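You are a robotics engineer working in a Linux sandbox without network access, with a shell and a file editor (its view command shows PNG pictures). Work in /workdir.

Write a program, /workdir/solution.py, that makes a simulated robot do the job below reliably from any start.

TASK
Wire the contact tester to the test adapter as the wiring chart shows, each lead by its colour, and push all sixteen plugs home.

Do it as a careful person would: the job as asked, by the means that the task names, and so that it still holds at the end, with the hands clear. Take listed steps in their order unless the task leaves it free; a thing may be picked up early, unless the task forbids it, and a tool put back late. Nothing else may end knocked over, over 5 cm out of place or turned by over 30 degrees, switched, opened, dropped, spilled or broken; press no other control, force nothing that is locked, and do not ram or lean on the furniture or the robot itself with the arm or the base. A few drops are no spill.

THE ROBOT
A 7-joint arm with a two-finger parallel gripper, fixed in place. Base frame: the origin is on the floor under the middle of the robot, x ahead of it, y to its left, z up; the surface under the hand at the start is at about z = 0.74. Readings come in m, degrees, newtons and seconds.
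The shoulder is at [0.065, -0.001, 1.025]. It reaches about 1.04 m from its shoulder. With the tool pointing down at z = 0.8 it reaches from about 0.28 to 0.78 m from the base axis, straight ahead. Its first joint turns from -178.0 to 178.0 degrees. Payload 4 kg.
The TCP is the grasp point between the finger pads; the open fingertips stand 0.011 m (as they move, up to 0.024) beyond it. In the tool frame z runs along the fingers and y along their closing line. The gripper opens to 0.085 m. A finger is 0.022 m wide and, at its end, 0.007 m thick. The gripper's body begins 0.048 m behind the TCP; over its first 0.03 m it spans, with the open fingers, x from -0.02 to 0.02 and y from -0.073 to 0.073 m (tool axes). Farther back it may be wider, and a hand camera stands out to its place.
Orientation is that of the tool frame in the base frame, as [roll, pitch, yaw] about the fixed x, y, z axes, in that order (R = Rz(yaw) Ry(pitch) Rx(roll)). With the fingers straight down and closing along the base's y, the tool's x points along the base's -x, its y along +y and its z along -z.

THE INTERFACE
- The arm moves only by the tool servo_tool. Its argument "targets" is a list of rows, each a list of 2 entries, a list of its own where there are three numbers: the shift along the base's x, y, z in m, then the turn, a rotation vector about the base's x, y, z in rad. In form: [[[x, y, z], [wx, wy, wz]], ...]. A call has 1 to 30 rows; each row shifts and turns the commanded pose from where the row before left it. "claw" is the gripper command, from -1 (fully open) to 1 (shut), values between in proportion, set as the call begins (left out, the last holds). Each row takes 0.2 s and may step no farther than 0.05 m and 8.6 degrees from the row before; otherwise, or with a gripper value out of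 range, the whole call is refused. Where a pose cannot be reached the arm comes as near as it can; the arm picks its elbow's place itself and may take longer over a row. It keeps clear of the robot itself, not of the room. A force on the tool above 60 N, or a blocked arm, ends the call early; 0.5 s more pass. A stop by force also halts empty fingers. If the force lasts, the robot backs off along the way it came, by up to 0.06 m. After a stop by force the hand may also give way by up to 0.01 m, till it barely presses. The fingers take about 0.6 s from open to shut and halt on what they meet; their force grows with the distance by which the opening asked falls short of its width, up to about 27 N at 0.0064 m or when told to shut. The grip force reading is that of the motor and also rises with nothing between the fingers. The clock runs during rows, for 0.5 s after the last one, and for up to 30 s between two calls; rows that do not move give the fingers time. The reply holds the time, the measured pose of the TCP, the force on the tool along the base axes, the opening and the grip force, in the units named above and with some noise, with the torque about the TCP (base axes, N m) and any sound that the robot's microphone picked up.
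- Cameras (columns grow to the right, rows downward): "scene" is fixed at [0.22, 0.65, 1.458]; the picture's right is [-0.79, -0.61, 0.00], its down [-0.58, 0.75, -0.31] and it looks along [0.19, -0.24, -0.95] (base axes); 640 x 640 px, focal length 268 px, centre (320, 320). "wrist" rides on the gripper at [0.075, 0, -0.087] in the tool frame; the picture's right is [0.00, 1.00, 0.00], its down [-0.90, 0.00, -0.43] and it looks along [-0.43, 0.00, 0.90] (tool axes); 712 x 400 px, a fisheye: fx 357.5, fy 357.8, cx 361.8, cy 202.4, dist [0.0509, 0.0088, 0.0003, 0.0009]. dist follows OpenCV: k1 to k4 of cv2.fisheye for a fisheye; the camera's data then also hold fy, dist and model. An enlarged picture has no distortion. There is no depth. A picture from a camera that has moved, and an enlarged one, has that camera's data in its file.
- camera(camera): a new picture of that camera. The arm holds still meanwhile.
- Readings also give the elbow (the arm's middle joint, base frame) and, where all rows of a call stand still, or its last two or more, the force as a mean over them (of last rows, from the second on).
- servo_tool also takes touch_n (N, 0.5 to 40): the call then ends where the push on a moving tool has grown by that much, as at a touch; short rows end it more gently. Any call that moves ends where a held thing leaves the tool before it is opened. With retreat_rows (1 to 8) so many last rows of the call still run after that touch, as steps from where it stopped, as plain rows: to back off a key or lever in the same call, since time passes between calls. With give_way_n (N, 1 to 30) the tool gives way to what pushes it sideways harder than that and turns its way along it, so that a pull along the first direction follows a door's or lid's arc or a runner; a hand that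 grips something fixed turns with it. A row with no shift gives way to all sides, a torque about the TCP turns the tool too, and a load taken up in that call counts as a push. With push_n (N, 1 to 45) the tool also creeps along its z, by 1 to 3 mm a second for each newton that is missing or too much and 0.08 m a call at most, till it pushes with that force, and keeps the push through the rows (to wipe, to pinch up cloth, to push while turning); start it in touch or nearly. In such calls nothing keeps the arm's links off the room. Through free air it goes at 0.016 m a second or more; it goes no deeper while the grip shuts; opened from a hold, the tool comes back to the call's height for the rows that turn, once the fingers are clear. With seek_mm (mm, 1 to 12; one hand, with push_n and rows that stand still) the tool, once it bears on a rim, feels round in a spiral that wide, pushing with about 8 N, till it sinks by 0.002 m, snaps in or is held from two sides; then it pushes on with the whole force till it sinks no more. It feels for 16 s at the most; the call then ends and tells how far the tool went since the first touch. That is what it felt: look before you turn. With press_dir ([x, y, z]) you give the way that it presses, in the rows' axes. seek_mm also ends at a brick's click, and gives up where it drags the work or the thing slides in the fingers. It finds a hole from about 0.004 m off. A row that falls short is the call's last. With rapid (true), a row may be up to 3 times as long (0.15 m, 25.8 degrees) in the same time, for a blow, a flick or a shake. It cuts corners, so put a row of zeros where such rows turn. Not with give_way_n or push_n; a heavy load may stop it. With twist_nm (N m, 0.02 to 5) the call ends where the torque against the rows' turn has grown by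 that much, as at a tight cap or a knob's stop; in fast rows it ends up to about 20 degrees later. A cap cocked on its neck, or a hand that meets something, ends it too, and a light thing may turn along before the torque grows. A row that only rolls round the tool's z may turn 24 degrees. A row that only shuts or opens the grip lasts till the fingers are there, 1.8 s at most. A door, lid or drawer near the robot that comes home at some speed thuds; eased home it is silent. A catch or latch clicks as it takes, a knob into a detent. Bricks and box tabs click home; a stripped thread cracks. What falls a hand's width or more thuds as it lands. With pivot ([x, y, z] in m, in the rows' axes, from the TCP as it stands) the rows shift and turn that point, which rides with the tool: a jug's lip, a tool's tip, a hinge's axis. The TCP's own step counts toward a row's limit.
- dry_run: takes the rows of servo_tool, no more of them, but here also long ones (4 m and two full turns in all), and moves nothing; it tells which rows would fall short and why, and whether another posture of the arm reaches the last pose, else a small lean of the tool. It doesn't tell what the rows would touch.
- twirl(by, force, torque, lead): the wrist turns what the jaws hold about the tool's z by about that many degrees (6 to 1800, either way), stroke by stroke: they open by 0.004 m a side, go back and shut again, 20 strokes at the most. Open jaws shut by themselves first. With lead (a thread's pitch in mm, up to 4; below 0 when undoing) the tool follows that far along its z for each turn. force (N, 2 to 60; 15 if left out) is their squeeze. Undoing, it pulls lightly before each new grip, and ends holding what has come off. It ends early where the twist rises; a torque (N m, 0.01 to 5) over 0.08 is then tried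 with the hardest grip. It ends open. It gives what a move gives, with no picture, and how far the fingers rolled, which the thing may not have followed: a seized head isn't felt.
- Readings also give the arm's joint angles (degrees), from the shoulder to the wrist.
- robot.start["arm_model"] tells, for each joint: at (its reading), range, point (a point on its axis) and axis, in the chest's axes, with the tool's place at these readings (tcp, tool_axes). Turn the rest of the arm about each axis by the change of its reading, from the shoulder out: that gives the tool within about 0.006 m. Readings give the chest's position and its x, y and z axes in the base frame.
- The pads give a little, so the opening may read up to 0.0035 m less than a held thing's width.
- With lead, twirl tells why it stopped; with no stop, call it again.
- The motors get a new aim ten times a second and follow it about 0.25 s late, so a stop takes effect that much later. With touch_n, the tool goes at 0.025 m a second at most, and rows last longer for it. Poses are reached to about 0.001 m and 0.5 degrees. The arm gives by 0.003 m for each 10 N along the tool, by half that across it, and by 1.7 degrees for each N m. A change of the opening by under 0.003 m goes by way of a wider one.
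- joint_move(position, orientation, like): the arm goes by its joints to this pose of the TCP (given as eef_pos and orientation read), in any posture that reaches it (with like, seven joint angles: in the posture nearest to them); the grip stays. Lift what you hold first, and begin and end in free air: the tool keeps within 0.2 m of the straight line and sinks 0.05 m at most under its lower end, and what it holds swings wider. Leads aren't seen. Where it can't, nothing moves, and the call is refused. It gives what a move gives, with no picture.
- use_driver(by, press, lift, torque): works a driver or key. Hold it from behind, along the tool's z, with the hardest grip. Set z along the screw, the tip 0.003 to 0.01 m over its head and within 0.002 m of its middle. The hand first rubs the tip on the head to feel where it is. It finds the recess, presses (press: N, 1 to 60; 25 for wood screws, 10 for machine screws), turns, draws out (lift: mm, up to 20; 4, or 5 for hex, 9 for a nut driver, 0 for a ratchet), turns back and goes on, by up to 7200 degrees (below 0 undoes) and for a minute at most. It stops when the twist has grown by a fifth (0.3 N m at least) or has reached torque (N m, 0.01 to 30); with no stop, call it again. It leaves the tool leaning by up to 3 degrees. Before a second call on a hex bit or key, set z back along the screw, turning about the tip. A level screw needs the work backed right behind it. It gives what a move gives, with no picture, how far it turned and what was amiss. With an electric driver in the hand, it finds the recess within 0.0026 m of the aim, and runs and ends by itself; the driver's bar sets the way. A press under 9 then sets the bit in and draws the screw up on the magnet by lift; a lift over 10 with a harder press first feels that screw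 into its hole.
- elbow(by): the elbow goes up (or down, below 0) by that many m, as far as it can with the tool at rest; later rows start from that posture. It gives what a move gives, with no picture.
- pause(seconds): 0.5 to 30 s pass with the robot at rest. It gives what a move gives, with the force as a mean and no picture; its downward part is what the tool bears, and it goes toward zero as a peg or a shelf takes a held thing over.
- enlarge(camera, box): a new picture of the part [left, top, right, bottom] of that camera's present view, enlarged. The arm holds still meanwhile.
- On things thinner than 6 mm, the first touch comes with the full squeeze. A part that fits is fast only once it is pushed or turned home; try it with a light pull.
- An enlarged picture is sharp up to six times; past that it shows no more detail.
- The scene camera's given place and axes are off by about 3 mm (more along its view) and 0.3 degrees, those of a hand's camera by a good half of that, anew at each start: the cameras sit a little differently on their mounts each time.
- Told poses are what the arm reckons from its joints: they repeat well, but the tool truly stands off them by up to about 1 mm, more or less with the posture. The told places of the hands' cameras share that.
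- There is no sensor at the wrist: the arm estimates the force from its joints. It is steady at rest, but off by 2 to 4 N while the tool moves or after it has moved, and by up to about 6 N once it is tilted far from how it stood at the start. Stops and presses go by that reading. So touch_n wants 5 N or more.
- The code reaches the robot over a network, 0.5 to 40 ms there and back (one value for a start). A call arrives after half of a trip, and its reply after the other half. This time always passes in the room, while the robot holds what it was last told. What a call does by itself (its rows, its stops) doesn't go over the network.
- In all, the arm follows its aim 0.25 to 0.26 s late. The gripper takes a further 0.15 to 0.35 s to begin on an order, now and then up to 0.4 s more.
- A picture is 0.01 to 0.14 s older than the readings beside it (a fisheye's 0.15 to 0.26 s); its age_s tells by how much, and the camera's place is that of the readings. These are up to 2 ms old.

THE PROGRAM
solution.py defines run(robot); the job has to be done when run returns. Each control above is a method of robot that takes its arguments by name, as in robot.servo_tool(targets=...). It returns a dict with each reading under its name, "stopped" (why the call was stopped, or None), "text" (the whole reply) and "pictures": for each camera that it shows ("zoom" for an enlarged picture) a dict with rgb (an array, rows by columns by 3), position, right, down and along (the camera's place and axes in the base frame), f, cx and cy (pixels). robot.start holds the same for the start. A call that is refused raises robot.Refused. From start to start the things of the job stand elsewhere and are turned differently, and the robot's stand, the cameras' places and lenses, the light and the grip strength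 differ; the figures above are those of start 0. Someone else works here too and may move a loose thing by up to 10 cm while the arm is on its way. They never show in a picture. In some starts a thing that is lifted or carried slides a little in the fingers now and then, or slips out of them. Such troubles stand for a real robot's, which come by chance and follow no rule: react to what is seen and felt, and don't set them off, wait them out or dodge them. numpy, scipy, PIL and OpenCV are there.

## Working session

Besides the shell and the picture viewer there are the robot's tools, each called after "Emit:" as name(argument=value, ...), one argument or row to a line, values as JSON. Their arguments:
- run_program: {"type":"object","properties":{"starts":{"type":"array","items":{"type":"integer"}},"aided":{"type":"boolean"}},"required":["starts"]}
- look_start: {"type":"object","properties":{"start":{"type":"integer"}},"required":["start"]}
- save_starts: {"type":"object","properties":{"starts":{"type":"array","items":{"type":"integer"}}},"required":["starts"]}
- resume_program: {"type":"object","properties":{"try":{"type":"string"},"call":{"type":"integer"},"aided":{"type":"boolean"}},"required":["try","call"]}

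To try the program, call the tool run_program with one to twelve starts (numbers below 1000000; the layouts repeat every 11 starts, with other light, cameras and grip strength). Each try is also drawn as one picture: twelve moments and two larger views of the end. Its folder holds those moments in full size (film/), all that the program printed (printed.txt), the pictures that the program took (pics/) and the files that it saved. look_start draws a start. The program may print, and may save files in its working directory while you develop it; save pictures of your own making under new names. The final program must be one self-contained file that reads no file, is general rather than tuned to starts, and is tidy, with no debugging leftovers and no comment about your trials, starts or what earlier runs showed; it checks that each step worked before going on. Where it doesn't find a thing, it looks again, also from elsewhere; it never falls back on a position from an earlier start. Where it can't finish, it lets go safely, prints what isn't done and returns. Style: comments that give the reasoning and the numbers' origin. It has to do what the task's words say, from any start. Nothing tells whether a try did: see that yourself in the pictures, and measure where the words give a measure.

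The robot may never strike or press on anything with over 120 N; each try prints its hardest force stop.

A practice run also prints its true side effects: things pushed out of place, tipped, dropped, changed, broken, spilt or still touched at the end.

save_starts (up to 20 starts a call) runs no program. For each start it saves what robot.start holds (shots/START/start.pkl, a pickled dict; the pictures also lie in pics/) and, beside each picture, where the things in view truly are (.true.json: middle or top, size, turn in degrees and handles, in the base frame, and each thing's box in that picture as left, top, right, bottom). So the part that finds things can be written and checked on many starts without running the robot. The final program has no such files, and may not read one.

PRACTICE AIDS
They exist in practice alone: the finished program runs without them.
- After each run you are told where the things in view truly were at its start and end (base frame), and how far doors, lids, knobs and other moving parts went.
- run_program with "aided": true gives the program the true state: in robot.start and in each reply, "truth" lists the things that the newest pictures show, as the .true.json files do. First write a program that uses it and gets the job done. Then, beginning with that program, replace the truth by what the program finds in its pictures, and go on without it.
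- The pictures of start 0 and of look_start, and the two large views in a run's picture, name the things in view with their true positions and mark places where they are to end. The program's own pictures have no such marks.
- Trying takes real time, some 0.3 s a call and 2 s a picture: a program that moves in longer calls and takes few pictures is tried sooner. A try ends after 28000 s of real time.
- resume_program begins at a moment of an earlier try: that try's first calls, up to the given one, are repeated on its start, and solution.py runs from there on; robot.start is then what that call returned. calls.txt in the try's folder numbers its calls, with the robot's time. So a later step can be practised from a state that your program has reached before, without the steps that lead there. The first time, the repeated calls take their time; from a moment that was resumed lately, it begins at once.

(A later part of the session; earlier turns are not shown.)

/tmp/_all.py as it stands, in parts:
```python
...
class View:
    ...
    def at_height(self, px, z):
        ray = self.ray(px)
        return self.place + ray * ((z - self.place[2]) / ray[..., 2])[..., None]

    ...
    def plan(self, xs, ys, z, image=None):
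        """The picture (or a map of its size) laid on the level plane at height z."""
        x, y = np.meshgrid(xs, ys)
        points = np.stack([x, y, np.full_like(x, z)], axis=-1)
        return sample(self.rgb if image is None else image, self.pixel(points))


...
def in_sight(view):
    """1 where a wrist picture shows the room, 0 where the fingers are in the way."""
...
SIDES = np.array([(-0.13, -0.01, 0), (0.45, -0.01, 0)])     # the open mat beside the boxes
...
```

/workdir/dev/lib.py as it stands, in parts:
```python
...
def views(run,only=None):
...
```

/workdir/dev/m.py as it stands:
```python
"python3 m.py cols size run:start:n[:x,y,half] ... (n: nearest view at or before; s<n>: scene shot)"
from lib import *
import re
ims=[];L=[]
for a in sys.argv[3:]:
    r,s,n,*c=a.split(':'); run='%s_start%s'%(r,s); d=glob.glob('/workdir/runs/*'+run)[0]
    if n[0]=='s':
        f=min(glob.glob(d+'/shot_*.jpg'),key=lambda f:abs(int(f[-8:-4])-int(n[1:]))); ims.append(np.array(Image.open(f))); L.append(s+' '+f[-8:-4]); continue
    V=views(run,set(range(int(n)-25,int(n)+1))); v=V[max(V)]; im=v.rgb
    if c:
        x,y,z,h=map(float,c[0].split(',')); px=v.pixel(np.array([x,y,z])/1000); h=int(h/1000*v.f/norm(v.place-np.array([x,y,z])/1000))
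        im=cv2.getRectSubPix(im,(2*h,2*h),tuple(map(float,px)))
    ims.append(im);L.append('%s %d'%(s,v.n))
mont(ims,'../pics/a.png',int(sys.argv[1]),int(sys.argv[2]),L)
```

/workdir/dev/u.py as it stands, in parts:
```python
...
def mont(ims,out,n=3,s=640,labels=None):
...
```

Emit:
run_program(
  starts=[33,34,35,36,37,38,39,40,41,42,43,27],
  aided=true,
)

```text
start 33: the program ran to its end; ended at 1727 s after 745 calls; force stops 0; side effects: none; picture: runs/024_start33/film.png
truly, at the start (base frame, m): red test lead middle [0.668, 0.055, 0.743]; red test plug middle [0.558, 0.115, 0.746], turned 151.0 degrees; red test plug middle [0.587, 0.146, 0.746], turned 147.0 degrees; blue test lead middle [0.162, 0.629, 0.743]; blue test plug middle [0.249, 0.541, 0.746], turned 146.0 degrees; blue test plug middle [0.273, 0.574, 0.746], turned 144.0 degrees; yellow test lead middle [0.827, 0.231, 0.743]; yellow test plug middle [0.704, 0.245, 0.746], turned 176.0 degrees; yellow test plug middle [0.715, 0.284, 0.746], turned 162.0 degrees; green test lead middle [0.007, 0.512, 0.743]; green test plug middle [0.101, 0.431, 0.746], turned 174.0 degrees; green test plug middle [0.122, 0.465, 0.746], turned 156.0 degrees; white test lead middle [0.216, 0.717, 0.743]; white test plug middle [0.289, 0.617, 0.746], turned 142.0 degrees; white test plug middle [0.317, 0.645, 0.746], turned 132.0 degrees; black test lead middle [0.564, -0.055, 0.742]
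truly, at the end (base frame, m): red test lead middle [0.397, 0.372, 0.849]; red test plug middle [0.288, 0.469, 0.802], turned 40.0 degrees; red test plug middle [0.489, 0.268, 0.802], turned -81.0 degrees; blue test lead middle [0.316, 0.317, 0.836]; blue test plug middle [0.317, 0.439, 0.802], turned -10.0 degrees; blue test plug middle [0.412, 0.251, 0.802], turned 25.0 degrees; yellow test lead middle [0.35, 0.313, 0.836]; yellow test plug middle [0.429, 0.327, 0.802], turned -51.0 degrees; yellow test plug middle [0.347, 0.41, 0.802], turned -46.0 degrees; green test lead middle [0.42, 0.268, 0.836]; green test plug middle [0.472, 0.192, 0.802], turned 115.0 degrees; green test plug middle [0.377, 0.38, 0.802], turned -25.0 degrees; white test lead middle [0.355, 0.393, 0.833]; white test plug middle [0.241, 0.422, 0.802], turned -28.0 degrees; white test plug middle [0.459, 0.298, 0.802], turned 64.0 degrees; black test lead middle [0.34, 0.293, 0.856]
All sixteen plugs are home.

start 34: the program ran to its end; ended at 1829 s after 782 calls; force stops 0; side effects: none; picture: runs/024_start34/film.png
truly, at the start (base frame, m): red test lead middle [0.719, -0.014, 0.744]; red test plug middle [0.652, 0.09, 0.746], turned -164.0 degrees; red test plug middle [0.689, 0.107, 0.746], turned 155.0 degrees; blue test lead middle [0.273, 0.61, 0.743]; blue test plug middle [0.343, 0.508, 0.746], turned 136.0 degrees; blue test plug middle [0.372, 0.536, 0.746], turned 133.0 degrees; yellow test lead middle [0.88, 0.135, 0.743]; yellow test plug middle [0.797, 0.227, 0.746], turned 134.0 degrees; yellow test plug middle [0.831, 0.249, 0.746], turned 120.0 degrees; green test lead middle [0.136, 0.559, 0.743]; green test plug middle [0.189, 0.447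, 0.746], turned 130.0 degrees; green test plug middle [0.222, 0.47, 0.746], turned 120.0 degrees; white test lead middle [0.342, 0.727, 0.743]; white test plug middle [0.382, 0.61, 0.746], turned 124.0 degrees; white test plug middle [0.417, 0.629, 0.746], turned 114.0 degrees; black test lead middle [0.699, -0.077, 0.744]
truly, at the end (base frame, m): red test lead middle [0.469, 0.314, 0.854]; red test plug middle [0.595, 0.233, 0.802], turned 100.0 degrees; red test plug middle [0.394, 0.434, 0.802], turned -140.0 degrees; blue test lead middle [0.434, 0.29, 0.83]; blue test plug middle [0.424, 0.404, 0.802], turned -9.0 degrees; blue test plug middle [0.518, 0.216, 0.802], turned 25.0 degrees; yellow test lead middle [0.459, 0.278, 0.831]; yellow test plug middle [0.535, 0.292, 0.802], turned -56.0 degrees; yellow test plug middle [0.453, 0.374, 0.802], turned -45.0 degrees; green test lead middle [0.535, 0.238, 0.835]; green test plug middle [0.578, 0.156, 0.802], turned 115.0 degrees; green test plug middle [0.483, 0.344, 0.802], turned -24.0 degrees; white test lead middle [0.431, 0.3, 0.836]; white test plug middle [0.347, 0.387, 0.802], turned -7.0 degrees; white test plug middle [0.565, 0.262, 0.802], turned 65.0 degrees; black test lead middle [0.438, 0.25, 0.832]
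All sixteen plugs are home.

start 35: the program ran to its end; ended at 1776 s after 761 calls; force stops 0; side effects: none; picture: runs/024_start35/film.png
truly, at the start (base frame, m): red test lead middle [0.674, 0.025, 0.743]; red test plug middle [0.57, 0.093, 0.746], turned 141.0 degrees; red test plug middle [0.597, 0.122, 0.746], turned 133.0 degrees; blue test lead middle [0.217, 0.637, 0.743]; blue test plug middle [0.267, 0.524, 0.746], turned 125.0 degrees; blue test plug middle [0.301, 0.546, 0.746], turned 122.0 degrees; yellow test lead middle [0.842, 0.17, 0.743]; yellow test plug middle [0.74, 0.241, 0.746], turned 148.0 degrees; yellow test plug middle [0.768, 0.269, 0.746], turned 134.0 degrees; green test lead middle [0.06, 0.534, 0.743]; green test plug middle [0.124, 0.427, 0.746], turned 136.0 degrees; green test plug middle [0.155, 0.453, 0.746], turned 126.0 degrees; white test lead middle [0.276, 0.714, 0.743]; white test plug middle [0.335, 0.605, 0.746], turned 134.0 degrees; white test plug middle [0.367, 0.63, 0.746], turned 124.0 degrees; black test lead middle [0.594, -0.035, 0.743]
truly, at the end (base frame, m): red test lead middle [0.411, 0.324, 0.857]; red test plug middle [0.323, 0.433, 0.802], turned 42.0 degrees; red test plug middle [0.524, 0.233, 0.802], turned -75.0 degrees; blue test lead middle [0.374, 0.293, 0.843]; blue test plug middle [0.448, 0.216, 0.802], turned -155.0 degrees; blue test plug middle [0.353, 0.404, 0.802], turned -10.0 degrees; yellow test lead middle [0.391, 0.275, 0.836]; yellow test plug middle [0.464, 0.292, 0.802], turned -46.0 degrees; yellow test plug middle [0.382, 0.374, 0.802], turned -45.0 degrees; green test lead middle [0.459, 0.231, 0.833]; green test plug middle [0.507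, 0.156, 0.802], turned 115.0 degrees; green test plug middle [0.412, 0.345, 0.802], turned -25.0 degrees; white test lead middle [0.392, 0.34, 0.852]; white test plug middle [0.276, 0.387, 0.802], turned -10.0 degrees; white test plug middle [0.494, 0.262, 0.802], turned 65.0 degrees; black test lead middle [0.367, 0.249, 0.831]
All sixteen plugs are home.

start 36: the program ran to its end; ended at 1921 s after 830 calls; force stops 0; side effects: none; picture: runs/024_start36/film.png
truly, at the start (base frame, m): red test lead middle [0.602, 0.007, 0.743]; red test plug middle [0.513, 0.096, 0.746], turned 133.0 degrees; red test plug middle [0.548, 0.116, 0.746], turned 122.0 degrees; blue test lead middle [0.123, 0.595, 0.743]; blue test plug middle [0.208, 0.505, 0.746], turned 144.0 degrees; blue test plug middle [0.232, 0.537, 0.746], turned 142.0 degrees; yellow test lead middle [0.708, 0.103, 0.743]; yellow test plug middle [0.635, 0.203, 0.746], turned 127.0 degrees; yellow test plug middle [0.671, 0.221, 0.746], turned 116.0 degrees; green test lead middle [0.02, 0.488, 0.743]; green test plug middle [0.103, 0.396, 0.746], turned 147.0 degrees; green test plug middle [0.128, 0.427, 0.746], turned 137.0 degrees; white test lead middle [0.148, 0.664, 0.743]; white test plug middle [0.257, 0.606, 0.746], turned 167.0 degrees; white test plug middle [0.27, 0.643, 0.746], turned 157.0 degrees; black test lead middle [0.527, -0.031, 0.743]
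truly, at the end (base frame, m): red test lead middle [0.343, 0.321, 0.863]; red test plug middle [0.252, 0.434, 0.802], turned 125.0 degrees; red test plug middle [0.453, 0.233, 0.802], turned -80.0 degrees; blue test lead middle [0.296, 0.288, 0.844]; blue test plug middle [0.377, 0.216, 0.802], turned -136.0 degrees; blue test plug middle [0.282, 0.404, 0.802], turned -10.0 degrees; yellow test lead middle [0.319, 0.275, 0.837]; yellow test plug middle [0.394, 0.292, 0.802], turned -50.0 degrees; yellow test plug middle [0.312, 0.374, 0.802], turned -45.0 degrees; green test lead middle [0.375, 0.226, 0.836]; green test plug middle [0.436, 0.156, 0.802], turned 115.0 degrees; green test plug middle [0.341, 0.344, 0.802], turned -25.0 degrees; white test lead middle [0.318, 0.357, 0.831]; white test plug middle [0.206, 0.387, 0.802], turned -23.0 degrees; white test plug middle [0.424, 0.262, 0.802], turned 65.0 degrees; black test lead middle [0.306, 0.25, 0.86]
All sixteen plugs are home.

start 37: the program ran to its end; ended at 1949 s after 828 calls; force stops 0; side effects: none; picture: runs/024_start37/film.png
truly, at the start (base frame, m): red test lead middle [0.772, 0.053, 0.744]; red test plug middle [0.659, 0.092, 0.746], turned 148.0 degrees; red test plug middle [0.672, 0.131, 0.746], turned 163.0 degrees; blue test lead middle [0.243, 0.679, 0.743]; blue test plug middle [0.293, 0.566, 0.746], turned 124.0 degrees; blue test plug middle [0.326, 0.588, 0.746], turned 122.0 degrees; yellow test lead middle [0.819, 0.161, 0.743]; yellow test plug middle [0.734, 0.251, 0.746], turned 135.0 degrees; yellow test plug middle [0.767, 0.273, 0.746], turned 123.0 degrees; green test lead middle [0.114, 0.592, 0.743]; green test plug middle [0.149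, 0.473, 0.746], turned 122.0 degrees; green test plug middle [0.185, 0.49, 0.746], turned 112.0 degrees; white test lead middle [0.3, 0.762, 0.743]; white test plug middle [0.356, 0.652, 0.746], turned 132.0 degrees; white test plug middle [0.388, 0.675, 0.746], turned 122.0 degrees; black test lead middle [0.638, -0.025, 0.743]
truly, at the end (base frame, m): red test lead middle [0.445, 0.355, 0.849]; red test plug middle [0.358, 0.469, 0.802], turned 30.0 degrees; red test plug middle [0.559, 0.268, 0.802], turned -75.0 degrees; blue test lead middle [0.389, 0.315, 0.826]; blue test plug middle [0.388, 0.439, 0.802], turned -9.0 degrees; blue test plug middle [0.483, 0.251, 0.802], turned 23.0 degrees; yellow test lead middle [0.43, 0.325, 0.808]; yellow test plug middle [0.5, 0.328, 0.802], turned -55.0 degrees; yellow test plug middle [0.418, 0.41, 0.802], turned -45.0 degrees; green test lead middle [0.498, 0.277, 0.835]; green test plug middle [0.542, 0.192, 0.802], turned 115.0 degrees; green test plug middle [0.448, 0.38, 0.802], turned -25.0 degrees; white test lead middle [0.394, 0.322, 0.833]; white test plug middle [0.312, 0.422, 0.802], turned -10.0 degrees; white test plug middle [0.529, 0.298, 0.802], turned 65.0 degrees; black test lead middle [0.419, 0.295, 0.833]
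All sixteen plugs are home.

start 38: the program ran to its end; ended at 2267 s after 1013 calls; force stops 0; side effects: none; picture: runs/024_start38/film.png
truly, at the start (base frame, m): red test lead middle [0.772, 0.045, 0.743]; red test plug middle [0.685, 0.132, 0.746], turned -167.0 degrees; red test plug middle [0.715, 0.155, 0.746], turned -171.0 degrees; blue test lead middle [0.258, 0.66, 0.743]; blue test plug middle [0.344, 0.571, 0.746], turned 145.0 degrees; blue test plug middle [0.368, 0.604, 0.746], turned 143.0 degrees; yellow test lead middle [0.965, 0.218, 0.743]; yellow test plug middle [0.864, 0.29, 0.746], turned 147.0 degrees; yellow test plug middle [0.892, 0.319, 0.746], turned 133.0 degrees; green test lead middle [0.163, 0.491, 0.742]; green test plug middle [0.265, 0.421, 0.746], turned -136.0 degrees; green test plug middle [0.282, 0.457, 0.746], turned -149.0 degrees; white test lead middle [0.362, 0.73, 0.743]; white test plug middle [0.457, 0.651, 0.746], turned 156.0 degrees; white test plug middle [0.477, 0.686, 0.746], turned 146.0 degrees; black test lead middle [0.736, 0.006, 0.743]
truly, at the end (base frame, m): red test lead middle [0.505, 0.35, 0.855]; red test plug middle [0.63, 0.268, 0.802], turned 169.0 degrees; red test plug middle [0.429, 0.469, 0.802], turned -145.0 degrees; blue test lead middle [0.476, 0.33, 0.832]; blue test plug middle [0.459, 0.439, 0.802], turned -15.0 degrees; blue test plug middle [0.554, 0.251, 0.802], turned -64.0 degrees; yellow test lead middle [0.495, 0.313, 0.835]; yellow test plug middle [0.571, 0.327, 0.802], turned -46.0 degrees; yellow test plug middle [0.489, 0.409, 0.802], turned -45.0 degrees; green test lead middle [0.512, 0.26, 0.843]; green test plug middle [0.518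, 0.38, 0.802], turned -24.0 degrees; green test plug middle [0.613, 0.192, 0.802], turned -65.0 degrees; white test lead middle [0.5, 0.399, 0.824]; white test plug middle [0.382, 0.422, 0.802], turned -76.0 degrees; white test plug middle [0.6, 0.298, 0.802], turned 39.0 degrees; black test lead middle [0.462, 0.271, 0.848]
All sixteen plugs are home.

start 39: the program ran to its end; ended at 2838 s after 1610 calls; force stops 0; side effects: none; picture: runs/024_start39/film.png
truly, at the start (base frame, m): red test lead middle [0.88, 0.028, 0.744]; red test plug middle [0.76, 0.057, 0.746], turned 83.0 degrees; red test plug middle [0.774, 0.092, 0.746], turned 89.0 degrees; blue test lead middle [0.353, 0.603, 0.743]; blue test plug middle [0.419, 0.499, 0.746], turned 129.0 degrees; blue test plug middle [0.449, 0.525, 0.746], turned 128.0 degrees; yellow test lead middle [0.935, 0.117, 0.743]; yellow test plug middle [0.854, 0.207, 0.746], turned -140.0 degrees; yellow test plug middle [0.885, 0.233, 0.746], turned 158.0 degrees; green test lead middle [0.2, 0.456, 0.742]; green test plug middle [0.302, 0.386, 0.746], turned -147.0 degrees; green test plug middle [0.319, 0.423, 0.746], turned -155.0 degrees; white test lead middle [0.344, 0.688, 0.743]; white test plug middle [0.436, 0.604, 0.746], turned 145.0 degrees; white test plug middle [0.457, 0.638, 0.746], turned 147.0 degrees; black test lead middle [0.77, -0.071, 0.743]
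truly, at the end (base frame, m): red test lead middle [0.54, 0.307, 0.863]; red test plug middle [0.665, 0.233, 0.802], turned -61.0 degrees; red test plug middle [0.464, 0.434, 0.802], turned -135.0 degrees; blue test lead middle [0.493, 0.291, 0.829]; blue test plug middle [0.494, 0.404, 0.802], turned -39.0 degrees; blue test plug middle [0.589, 0.216, 0.802], turned 25.0 degrees; yellow test lead middle [0.552, 0.314, 0.801]; yellow test plug middle [0.503, 0.237, 0.746], turned -47.0 degrees; yellow test plug middle [0.561, 0.298, 0.747], turned -40.0 degrees; green test lead middle [0.547, 0.228, 0.847]; green test plug middle [0.554, 0.344, 0.802], turned -45.0 degrees; green test plug middle [0.648, 0.156, 0.802], turned -65.0 degrees; white test lead middle [0.344, 0.688, 0.743]; white test plug middle [0.436, 0.604, 0.746], turned 145.0 degrees; white test plug middle [0.457, 0.638, 0.746], turned 147.0 degrees; black test lead middle [0.498, 0.237, 0.853]
Not done: sockets 3, 5, A, B
The yellow lead: no yellow plug can be taken
The white lead: the plug is no longer where it was seen

start 40: the program ran to its end; ended at 1877 s after 850 calls; force stops 1, the hardest at 60 N; side effects: none; picture: runs/024_start40/film.png
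truly, at the start (base frame, m): red test lead middle [0.697, -0.047, 0.743]; red test plug middle [0.588, 0.011, 0.746], turned 143.0 degrees; red test plug middle [0.611, 0.044, 0.746], turned 129.0 degrees; blue test lead middle [0.218, 0.55, 0.743]; blue test plug middle [0.27, 0.437, 0.746], turned 126.0 degrees; blue test plug middle [0.303, 0.46, 0.746], turned 123.0 degrees; yellow test lead middle [0.771, 0.026, 0.743]; yellow test plug middle [0.7, 0.126, 0.746], turned 119.0 degrees; yellow test plug middle [0.732, 0.144, 0.746], turned 114.0 degrees; green test lead middle [0.096, 0.421, 0.743]; green test plug middle [0.165, 0.318, 0.746], turned 139.0 degrees; green test plug middle [0.194, 0.345, 0.746], turned 129.0 degrees; white test lead middle [0.243, 0.627, 0.743]; white test plug middle [0.319, 0.529, 0.746], turned 143.0 degrees; white test plug middle [0.346, 0.559, 0.746], turned 133.0 degrees; black test lead middle [0.607, -0.1, 0.743]
truly, at the end (base frame, m): red test lead middle [0.416, 0.25, 0.852]; red test plug middle [0.323, 0.363, 0.802], turned 36.0 degrees; red test plug middle [0.524, 0.162, 0.802], turned -75.0 degrees; blue test lead middle [0.362, 0.224, 0.824]; blue test plug middle [0.353, 0.333, 0.802], turned -9.0 degrees; blue test plug middle [0.448, 0.145, 0.802], turned -22.0 degrees; yellow test lead middle [0.39, 0.215, 0.824]; yellow test plug middle [0.465, 0.221, 0.802], turned -55.0 degrees; yellow test plug middle [0.382, 0.303, 0.802], turned -45.0 degrees; green test lead middle [0.406, 0.154, 0.84]; green test plug middle [0.412, 0.274, 0.802], turned -24.0 degrees; green test plug middle [0.507, 0.086, 0.802], turned -65.0 degrees; white test lead middle [0.386, 0.284, 0.829]; white test plug middle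 [0.276, 0.316, 0.802], turned -11.0 degrees; white test plug middle [0.494, 0.192, 0.802], turned 65.0 degrees; black test lead middle [0.369, 0.17, 0.828]
All sixteen plugs are home.

start 41: the program ran to its end; ended at 1734 s after 762 calls; force stops 0; side effects: none; picture: runs/024_start41/film.png
truly, at the start (base frame, m): red test lead middle [0.818, -0.028, 0.743]; red test plug middle [0.715, 0.042, 0.746], turned 140.0 degrees; red test plug middle [0.743, 0.071, 0.746], turned 132.0 degrees; blue test lead middle [0.323, 0.58, 0.743]; blue test plug middle [0.377, 0.469, 0.746], turned 127.0 degrees; blue test plug middle [0.41, 0.492, 0.746], turned 124.0 degrees; yellow test lead middle [0.911, 0.066, 0.743]; yellow test plug middle [0.818, 0.148, 0.746], turned 141.0 degrees; yellow test plug middle [0.849, 0.174, 0.746], turned 127.0 degrees; green test lead middle [0.164, 0.432, 0.743]; green test plug middle [0.258, 0.351, 0.746], turned 164.0 degrees; green test plug middle [0.279, 0.386, 0.746], turned 147.0 degrees; white test lead middle [0.387, 0.675, 0.743]; white test plug middle [0.442, 0.564, 0.746], turned 132.0 degrees; white test plug middle [0.475, 0.587, 0.746], turned 122.0 degrees; black test lead middle [0.696, -0.094, 0.743]
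truly, at the end (base frame, m): red test lead middle [0.502, 0.271, 0.853]; red test plug middle [0.63, 0.197, 0.802], turned -90.0 degrees; red test plug middle [0.429, 0.398, 0.802], turned -145.0 degrees; blue test lead middle [0.474, 0.253, 0.833]; blue test plug middle [0.554, 0.18, 0.802], turned -157.0 degrees; blue test plug middle [0.459, 0.368, 0.802], turned -14.0 degrees; yellow test lead middle [0.497, 0.25, 0.815]; yellow test plug middle [0.571, 0.257, 0.802], turned -45.0 degrees; yellow test plug middle [0.489, 0.339, 0.802], turned -45.0 degrees; green test lead middle [0.568, 0.208, 0.833]; green test plug middle [0.613, 0.121, 0.802], turned 115.0 degrees; green test plug middle [0.518, 0.309, 0.802], turned -25.0 degrees; white test lead middle [0.493, 0.319, 0.845]; white test plug middle [0.382, 0.351, 0.802], turned -17.0 degrees; white test plug middle [0.6, 0.227, 0.802], turned 64.0 degrees; black test lead middle [0.476, 0.225, 0.853]
All sixteen plugs are home.

start 42: the program ran to its end; ended at 1781 s after 773 calls; force stops 0; side effects: none; picture: runs/024_start42/film.png
truly, at the start (base frame, m): red test lead middle [0.667, -0.017, 0.743]; red test plug middle [0.562, 0.049, 0.746], turned 142.0 degrees; red test plug middle [0.589, 0.079, 0.746], turned 133.0 degrees; blue test lead middle [0.157, 0.568, 0.743]; blue test plug middle [0.239, 0.475, 0.746], turned 142.0 degrees; blue test plug middle [0.264, 0.506, 0.746], turned 140.0 degrees; yellow test lead middle [0.772, 0.101, 0.743]; yellow test plug middle [0.685, 0.19, 0.746], turned 137.0 degrees; yellow test plug middle [0.718, 0.213, 0.746], turned 123.0 degrees; green test lead middle [0.012, 0.478, 0.743]; green test plug middle [0.081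, 0.374, 0.746], turned 139.0 degrees; green test plug middle [0.11, 0.402, 0.746], turned 129.0 degrees; white test lead middle [0.206, 0.652, 0.743]; white test plug middle [0.286, 0.557, 0.746], turned 145.0 degrees; white test plug middle [0.312, 0.588, 0.746], turned 135.0 degrees; black test lead middle [0.544, -0.091, 0.743]
truly, at the end (base frame, m): red test lead middle [0.378, 0.285, 0.849]; red test plug middle [0.288, 0.398, 0.802], turned 31.0 degrees; red test plug middle [0.489, 0.197, 0.802], turned -80.0 degrees; blue test lead middle [0.33, 0.254, 0.836]; blue test plug middle [0.412, 0.18, 0.802], turned -155.0 degrees; blue test plug middle [0.318, 0.368, 0.802], turned -9.0 degrees; yellow test lead middle [0.357, 0.241, 0.831]; yellow test plug middle [0.429, 0.257, 0.802], turned -51.0 degrees; yellow test plug middle [0.347, 0.339, 0.802], turned -45.0 degrees; green test lead middle [0.383, 0.185, 0.834]; green test plug middle [0.472, 0.121, 0.802], turned 115.0 degrees; green test plug middle [0.377, 0.309, 0.802], turned -25.0 degrees; white test lead middle [0.331, 0.27, 0.836]; white test plug middle [0.459, 0.227, 0.802], turned -116.0 degrees; white test plug middle [0.241, 0.352, 0.802], turned -11.0 degrees; black test lead middle [0.333, 0.215, 0.835]
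All sixteen plugs are home.

start 43: the program ran to its end; ended at 2197 s after 955 calls; force stops 0; side effects: none; picture: runs/024_start43/film.png
truly, at the start (base frame, m): red test lead middle [0.738, 0.087, 0.743]; red test plug middle [0.639, 0.161, 0.746], turned -54.0 degrees; red test plug middle [0.666, 0.188, 0.746], turned 137.0 degrees; blue test lead middle [0.253, 0.738, 0.743]; blue test plug middle [0.302, 0.627, 0.746], turned 62.0 degrees; blue test plug middle [0.338, 0.646, 0.746], turned 54.0 degrees; yellow test lead middle [0.874, 0.239, 0.743]; yellow test plug middle [0.759, 0.285, 0.746], turned 161.0 degrees; yellow test plug middle [0.779, 0.319, 0.746], turned 147.0 degrees; green test lead middle [0.128, 0.634, 0.743]; green test plug middle [0.172, 0.518, 0.746], turned 126.0 degrees; green test plug middle [0.207, 0.539, 0.746], turned 116.0 degrees; white test lead middle [0.26, 0.76, 0.745]; white test plug middle [0.371, 0.702, 0.746], turned 9.0 degrees; white test plug middle [0.381, 0.74, 0.746], turned 47.0 degrees; black test lead middle [0.705, 0.069, 0.743]
truly, at the end (base frame, m): red test lead middle [0.474, 0.452, 0.867]; red test plug middle [0.358, 0.54, 0.802], turned 55.0 degrees; red test plug middle [0.559, 0.339, 0.802], turned 120.0 degrees; blue test lead middle [0.446, 0.465, 0.823]; blue test plug middle [0.388, 0.51, 0.802], turned -79.0 degrees; blue test plug middle [0.483, 0.322, 0.802], turned 25.0 degrees; yellow test lead middle [0.43, 0.381, 0.834]; yellow test plug middle [0.5, 0.398, 0.802], turned -46.0 degrees; yellow test plug middle [0.418, 0.48, 0.802], turned -45.0 degrees; green test lead middle [0.496, 0.377, 0.833]; green test plug middle [0.542, 0.262, 0.802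], turned -65.0 degrees; green test plug middle [0.448, 0.45, 0.802], turned -25.0 degrees; white test lead middle [0.386, 0.419, 0.837]; white test plug middle [0.53, 0.369, 0.802], turned -40.0 degrees; white test plug middle [0.312, 0.493, 0.802], turned 11.0 degrees; black test lead middle [0.404, 0.378, 0.856]
All sixteen plugs are home.

start 27: the program ran to its end; ended at 1793 s after 774 calls; force stops 0; side effects: none; picture: runs/024_start27/film.png
truly, at the start (base frame, m): red test lead middle [0.772, 0.045, 0.743]; red test plug middle [0.685, 0.132, 0.746], turned -167.0 degrees; red test plug middle [0.715, 0.155, 0.746], turned -171.0 degrees; blue test lead middle [0.258, 0.66, 0.743]; blue test plug middle [0.344, 0.571, 0.746], turned 145.0 degrees; blue test plug middle [0.368, 0.604, 0.746], turned 143.0 degrees; yellow test lead middle [0.965, 0.218, 0.743]; yellow test plug middle [0.864, 0.29, 0.746], turned 147.0 degrees; yellow test plug middle [0.892, 0.319, 0.746], turned 133.0 degrees; green test lead middle [0.163, 0.491, 0.742]; green test plug middle [0.265, 0.421, 0.746], turned -136.0 degrees; green test plug middle [0.282, 0.457, 0.746], turned -149.0 degrees; white test lead middle [0.362, 0.73, 0.743]; black test lead middle [0.736, 0.006, 0.743]; black test plug middle [0.626, 0.074, 0.746], turned 137.0 degrees; black test plug middle [0.658, 0.093, 0.746], turned -6.0 degrees
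truly, at the end (base frame, m): red test lead middle [0.522, 0.356, 0.878]; red test plug middle [0.429, 0.469, 0.802], turned 40.0 degrees; red test plug middle [0.63, 0.268, 0.802], turned -165.0 degrees; blue test lead middle [0.458, 0.321, 0.83]; blue test plug middle [0.459, 0.439, 0.802], turned -73.0 degrees; blue test plug middle [0.554, 0.251, 0.802], turned -64.0 degrees; yellow test lead middle [0.493, 0.312, 0.832]; yellow test plug middle [0.571, 0.327, 0.802], turned -46.0 degrees; yellow test plug middle [0.489, 0.409, 0.802], turned -45.0 degrees; green test lead middle [0.51, 0.262, 0.85]; green test plug middle [0.518, 0.38, 0.802], turned -24.0 degrees; green test plug middle [0.613, 0.192, 0.802], turned -64.0 degrees; white test lead middle [0.503, 0.4, 0.835]; white test plug middle [0.6, 0.298, 0.802], turned -145.0 degrees; white test plug middle [0.382, 0.422, 0.802], turned -74.0 degrees; black test lead middle [0.48, 0.293, 0.853]
All sixteen plugs are home.
```

```bash
cd /workdir/dev; cp -r ../src src_v5; python3 picks.py 024 -q | grep '!\|==' | awk '/^==/{s=$2} s!="024_start39"' | sed 's/!\([0-9]*\) rake/R/g' | grep '!\|==' | cut -c1-260
```

```text
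== 024_start27 1792/2785]
702 red [468 -34 6] h49 .93 | y-34 p75 12/.76 12/.8** g0.0 1 !760 INSPECT 5 !765 press [-1 0 1] !g0.0(0.43)
== 024_start33 1727/2875]
657 red [474 -41 6] h24 .92 | y-42 p90 17/.72 17/.81** g0.25 1 !722 INSPECT 5 !726 press [-0 0 1 ] g0.5 !731 INSPECT C !737 press [0 2 1] g0.0
== 024_start34 1829/2854]
112 yellow [444 178 6] h167 .95, [435 139 6] h167 .94 !114 SHORT [0.4336 0.1316 0.1597] [0.4347 0.1355 0.0827] [ 15.4   !114 the arm didn't get there (it fel
122 yellow [444 177 6] h167 .94, [435 138 6] h167 .94 !124 SHORT [0.4346 0.1305 0.1603] [0.4349 0.1351 0.0827] [ 15.3   !124 the arm didn't get there (it fel
133 yellow [444 178 6] h167 .94, [435 139 6] h167 .94 !135 SHORT [0.4341 0.1317 0.1625] [0.4348 0.1355 0.0827] [ 15.7   !135 the arm didn't get there (it fel
709 red [447 -4 11] h35 up-11 .94 | y-4 p75 12/.74 12/.81** g0.0 1 !768 INSPECT 5 !772 STOP stopped in row 1: the held thing left the tool; the com !773 press [-0 0 -0] g0.5
== 024_start35 1776/2912]
668 red [461 -60 6] h25 .93 | y-60 p90 16/.75 16/.81** g0.0 1 !730 INSPECT 2 !734 press [0 0 1] g0.25 !739 INSPECT 4 !743 press [0 0 -0] g0.25 !748 INSPECT 5 !752 press [-0 0 -0] g0.0
== 024_start36 1921/3197]
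407 black [424 5 6] h45 .76 | y6 p75 k-15 w0.0 !415 the fingers don't hold the plug'
423 black [423 6 6] h48 .73 !428 something lies under the fingers
435 black [422 8 6] h49 .81 !440 something lies under the fingers
448 black [423 8 6] h49 .68 !448 FISH !454 unplug !455 pop 12/.75** g0.25 G
483 black [442 9 6] h40 .79 | y10 p112 !491 the plug has to be put down and 
755 black [384 76 6] h75 .82 | y78 p100 l10 +2 19/.69 19/.84** g-0.25 6 !817 INSPECT 5 !821 press [-1 0 -0] g0.25
== 024_start37 1949/3128]
70 purple [458 5 6] h50 .93 !70 ROLL
250 blue [-126 9 6] h124 .66 | y7 p90 k15 w18.0 -2/.44 -2/.5* -2/.63* -2/.61* -2/.61* -2/.62* !300 the pin didn't find its socket
479 black [481 0 26] h76 up-50 .83 | y0 p45 l-40 w0.0 !486 the fingers don't hold the plug'
536 white [-129 169 6] h-8 .93, [-134 129 6] h-9 .93 | y129 p90 l10 +2 13/.52 13/.68** !g6.5(0.41) !574 press [-0 0 -0] g0.25 5
753 red [449 -29 6] h35 .94 | y-30 p90 10/.72 10/.85** g-0.25 1 !816 INSPECT 6 !820 press [0 0 0] g-0.25
== 024_start38 2267/3602]
129 yellow [439 178 12 ] h177 up-6 .92, [438 218 11] h174 up-13 .91 !132 the plug is no longer where it w
164 yellow  !168 the plug is no longer where it w
197 yellow [437 180 6] h180 .90 !199 the plug is no longer where it w
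386 blue [-166 -12 6] h133 .66 | y-14 p65 w0.0 !392 the fingers don't hold the plug'
399 blue [-170 -12 6] h132 .68 | y-14 p90 k15 w18.0 58/.52 -2/.49 -2/.61******** 85/.67 -18/.54 !472 the plug has to be put down and  !479 thud
482 blue [-210 65 6] h-177 .89 | y64 p65 k15 16/.7 !501 RESYNC 17/.83** g0.25 F
609 black [432 -104 6] h-168 .85, [427 -127 6] h179 .77 !615 something lies under the fingers
622 black [432 -104 6] h-169 .81, [427 -127 6] h179 .78 !622 ROLL
938 red [461 -17 6] h37 .94 | y-18 p75 11/.68 11/.8** g0.0 1 !1000 INSPECT 5 !1004 press [-0 2 -0] g0.75
== 024_start40 1877/3075]
526 orange [-91 -20 6] h-3 .93, [-97 -82 6] h-16 .93 | y-21 p75 9/.7 9/.77** !g2.0 !563 press [0 0 1] !g2.0 !568 unplug !569 pop 14/.82* R* !g-1.0(0.44) 7
678 red [467 -53 6] h27 .93 | y-53 p90 12/.75 12/.82** g0.0 1 !740 INSPECT 1 !744 press [-0 1 0] g0.25 !749 INSPECT 5 !753 press [0 -0 -0] g0.25 !758 INSPECT 7 !762 press [-0 0 2 ] !g2.0 !767 pop !767 unplug !768 STOP stopped in row 8: the force on the tool pa
== 024_start41 1734/2750]
242 blue [-128 -2 6] h149 .88 !248 something lies under the fingers
687 red [460 -25 6] h48 .94 | y-26 p90 12/.7 12/.82** g0.0 1 !740 INSPECT 1 !744 press [0 1 -0] !745 STOP stopped in row 1: the held thing left the tool; the com g0.25 !749 INSPECT 5 !753 press [-0 1 -0] g0.0
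== 024_start42 1780/3069]
462 white [-120 148 6] h4 .89 | y149 p75 12/.6 14/.61** !g11.25(0.42) !508 press [-0 0 -0] g0.25 5
564 orange [-99 -20 6] h-3 .92, [-100 -60 6] h-2 .92 | y-20 p75 10/.63 12/.74* R* !g2.75(0.55) !603 press [0 1 -0] g0.0 7
696 red [448 -38 6] h32 .93 | y-39 p90 10/.68 11/.78** g0.25 1 !760 INSPECT 5 !764 press [-0 -0 -0] g0.5
== 024_start43 2197/3736]
432 black  !432 FISH !437 unplug !438 pop 9/.7* R* g0.5 G
515 white [-109 106 6] h131 .90, [-98 119 18] h130 up-30 .89, [-33 19 42] h96 up-10 .51 | y120 p55 k28 +4 w0.0 !521 the fingers don't hold the plug'
544 white [-99 113 6] h130 .78 !544 ROLL
620 white [-48 120 39] h-88 up-50 .51 !623 the plug is no longer where it w
631 white [40 42 66] h22 up-26 .77, [-32 68 41 ] h90 up-17 .50 !631 FISH !636 unplug !637 pop 14/.6*** g-0.5 5
876 red [469 -5 6] h47 .94 | y-6 p90 21/.76 25/.78** g-0.25 1 !933 INSPECT 5 !937 press [-0 1 1 ] !g-0.25(0.49) !942 INSPECT 7 !946 press [-0 0 -0] !947 STOP stopped in row 1: the held thing left the tool; the com g-1.0
```

```bash
cd /workdir/dev; python3 picks.py 024_start39 | grep -v '^[0-9]* [a-z]* $' | cut -c1-200 | head -42
```

```text
== 024_start39 2838/4092]
25 purple [445 60 6] h-178 .93, [440 31 6] h-172 .92 | y31 p90 l-10 +2 21/.63 23/.78** g0.0 E
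71 purple [464 -38 18] h39 up-1 .77 | y-38 p75 k-15 w14.1 16/.62 15/.77** g0.0 8
119 yellow [165 -100 23] h-76 up-34 .66
134 yellow  !134 no yellow plug can be taken
166 yellow  !166 no yellow plug can be taken
183 yellow [164 -100 21] h-78 up-38 .65
196 yellow  !196 no yellow plug can be taken
226 yellow  !226 no yellow plug can be taken
242 yellow [163 -100 24] h-74 up-44 .64
255 yellow  !255 no yellow plug can be taken
275 yellow  !276 RESYNC
286 yellow  !286 no yellow plug can be taken
293 blue [-79 54 6] h-4 .91, [-82 14 6] h-3 .90 | y14 p65 9/.64 9/.81** g0.25 2
337 blue [-111 -4 6] h124 .84 !342 something lies under the fingers
348 blue [-111 -2 6] h121 .82 | y-3 p90 k15 22/.66 22/.81** g0.0 F
389 green [-85 -149 6] h19 .94, [-98 -112 6] h19 .93 | y-150 p65 13/.66 13/.76** !426 press [1 1 -0] g0.25 4
436 green [-122 -1 6] h139 .90 | y-1 p90 11/.67 11/.85** g0.0 H
478 black [459 -103 6] h172 .80, [454 -143 6] h170 .80 | y-145 p75 17/.71 17/.81** g0.0 G
525 black [481 -22 6] h43 .66 | y-25 p75 k-15 l10 +4 w0.0 !531 the fingers don't hold the plug'
539 black [479 -17 6] h50 .68 | y-21 p65 k-40 l10 +4 11/.72 12/.86** g-0.25 6
601 white  !601 no white plug can be taken
613 white [363 -84 19] h79 up-30 .59
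631 white  !631 ROLL
662 white  !662 no white plug can be taken
675 white [363 -85 20] h88 up-19 .59
692 white  !692 ROLL
717 white [-153 138 6] h13 .66 !719 the plug is no longer where it w
730 white  !731 RESYNC
748 white  !748 no white plug can be taken
757 orange [-133 -68 6] h-3 .93, [-141 -32 6] h-9 .93 | y-68 p65 12/.66 12/.79* !786 rake* g0.0 7
801 orange [-138 -40 6] h140 .92 | y-40 p90 14/.7 18/.81** g0.25 D
843 red [495 -76 6] h-138 .94, [440 18 6] h-165 .92 | y-76 p90 k28 18/.7 19/.76** g0.25 C
888 red [452 -36 6] h47 .94 | y-36 p75 10/.7 10/.83** g0.0 1
950 yellow  !950 no yellow plug can be taken
980 yellow  !980 no yellow plug can be taken
1009 yellow  !1009 no yellow plug can be taken
1039 yellow  !1039 no yellow plug can be taken
1068 yellow  !1068 no yellow plug can be taken
1098 yellow  !1098 no yellow plug can be taken
1109 white [361 -83 23] h87 up-17 .58
1126 white  !1126 ROLL
```

```bash
cd /workdir/dev; grep -n "white x\|survey" ../runs/024_start39/log.txt | awk -F'[[ ]' '$2>570 && $2<602' | cut -c1-100; python3 m.py 3 500 024:39:25 024:39:71 024:39:119 024:39:576 024:39:717 024:39:719
```

```text
278:[575 1122/1527] survey [-0.13 -0.01  0.  ] 180.0 75.0 -0.6439
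279:[580 1127/1538] white x []
280:[580 1127/1538] survey [ 0.063 -0.033  0.05 ] 170.0 75.0 -0.2544
281:[584 1132/1549] white x []
282:[584 1132/1549] survey [ 0.263 -0.033  0.05 ] 120.0 75.0 1.1775
283:[588 1140/1562] white x []
284:[588 1140/1562] survey [-0.13 -0.13  0.  ] 180.0 80.0 1.922
285:[592 1147/1573] white x []
286:[592 1147/1573] survey [-0.25  0.11  0.  ] 150.0 65.0 1.4737
287:[596 1151/1581] white x []
288:[596 1151/1581] survey [ 0.45 -0.01  0.  ] 30.0 75.0 1.0307
289:[601 1159/1593] white x []
```

View /workdir/pics/a.png

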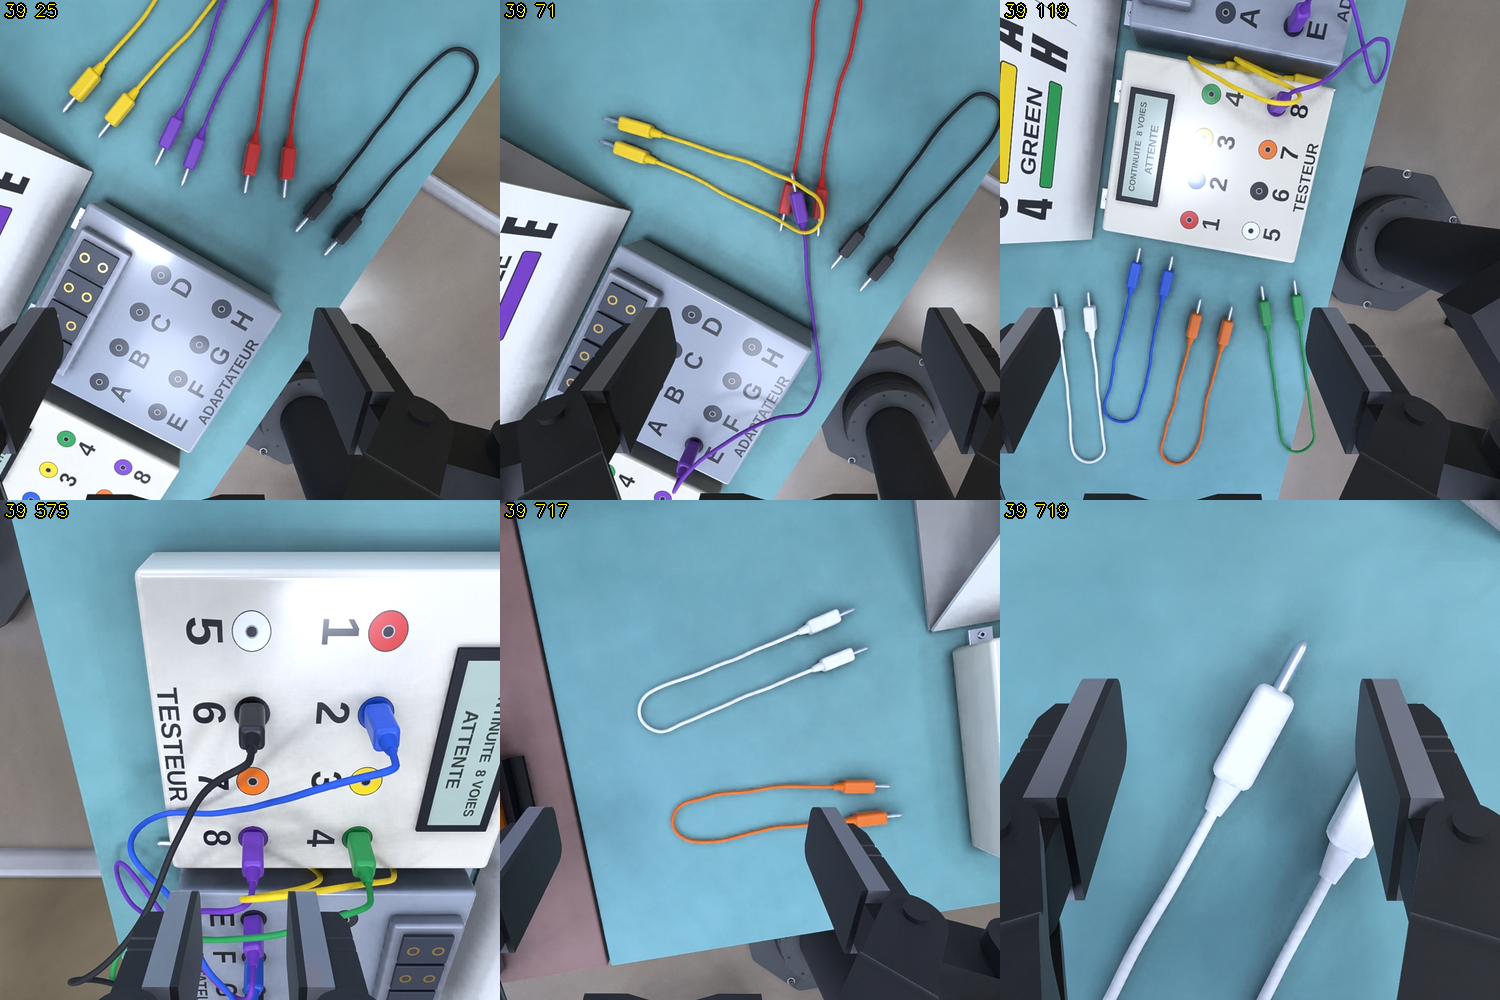

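```bash
cd /workdir/dev; cat > t6.py <<'E'
from lib import *
ims=[];L=[]
for s in range(33,44):
    V=views('024_start%d'%s,set(range(8,27))); ks=sorted(V)
    for side,xs in ((0,np.arange(-.38,-.04,.0008)),(1,np.arange(.37,.71,.0008))):
        vs=[V[k] for k in ks if abs(V[k].at_height(V[k].centre+[0,0],0)[0]-SIDES[side][0])<.15]
        v=max(vs,key=lambda v:v.plan(xs,np.arange(-.18,.22,.004),0,in_sight(v)).sum())
        ims.append(v.plan(xs,np.arange(.24,-.2,-.001035),0.002)[:425,:425]);L.append('L%d %d'%(s%11,v.n))
mont(ims,'../pics/a.png',6,320,L)
E
python3 t6.py
```

```text
(no output)
```

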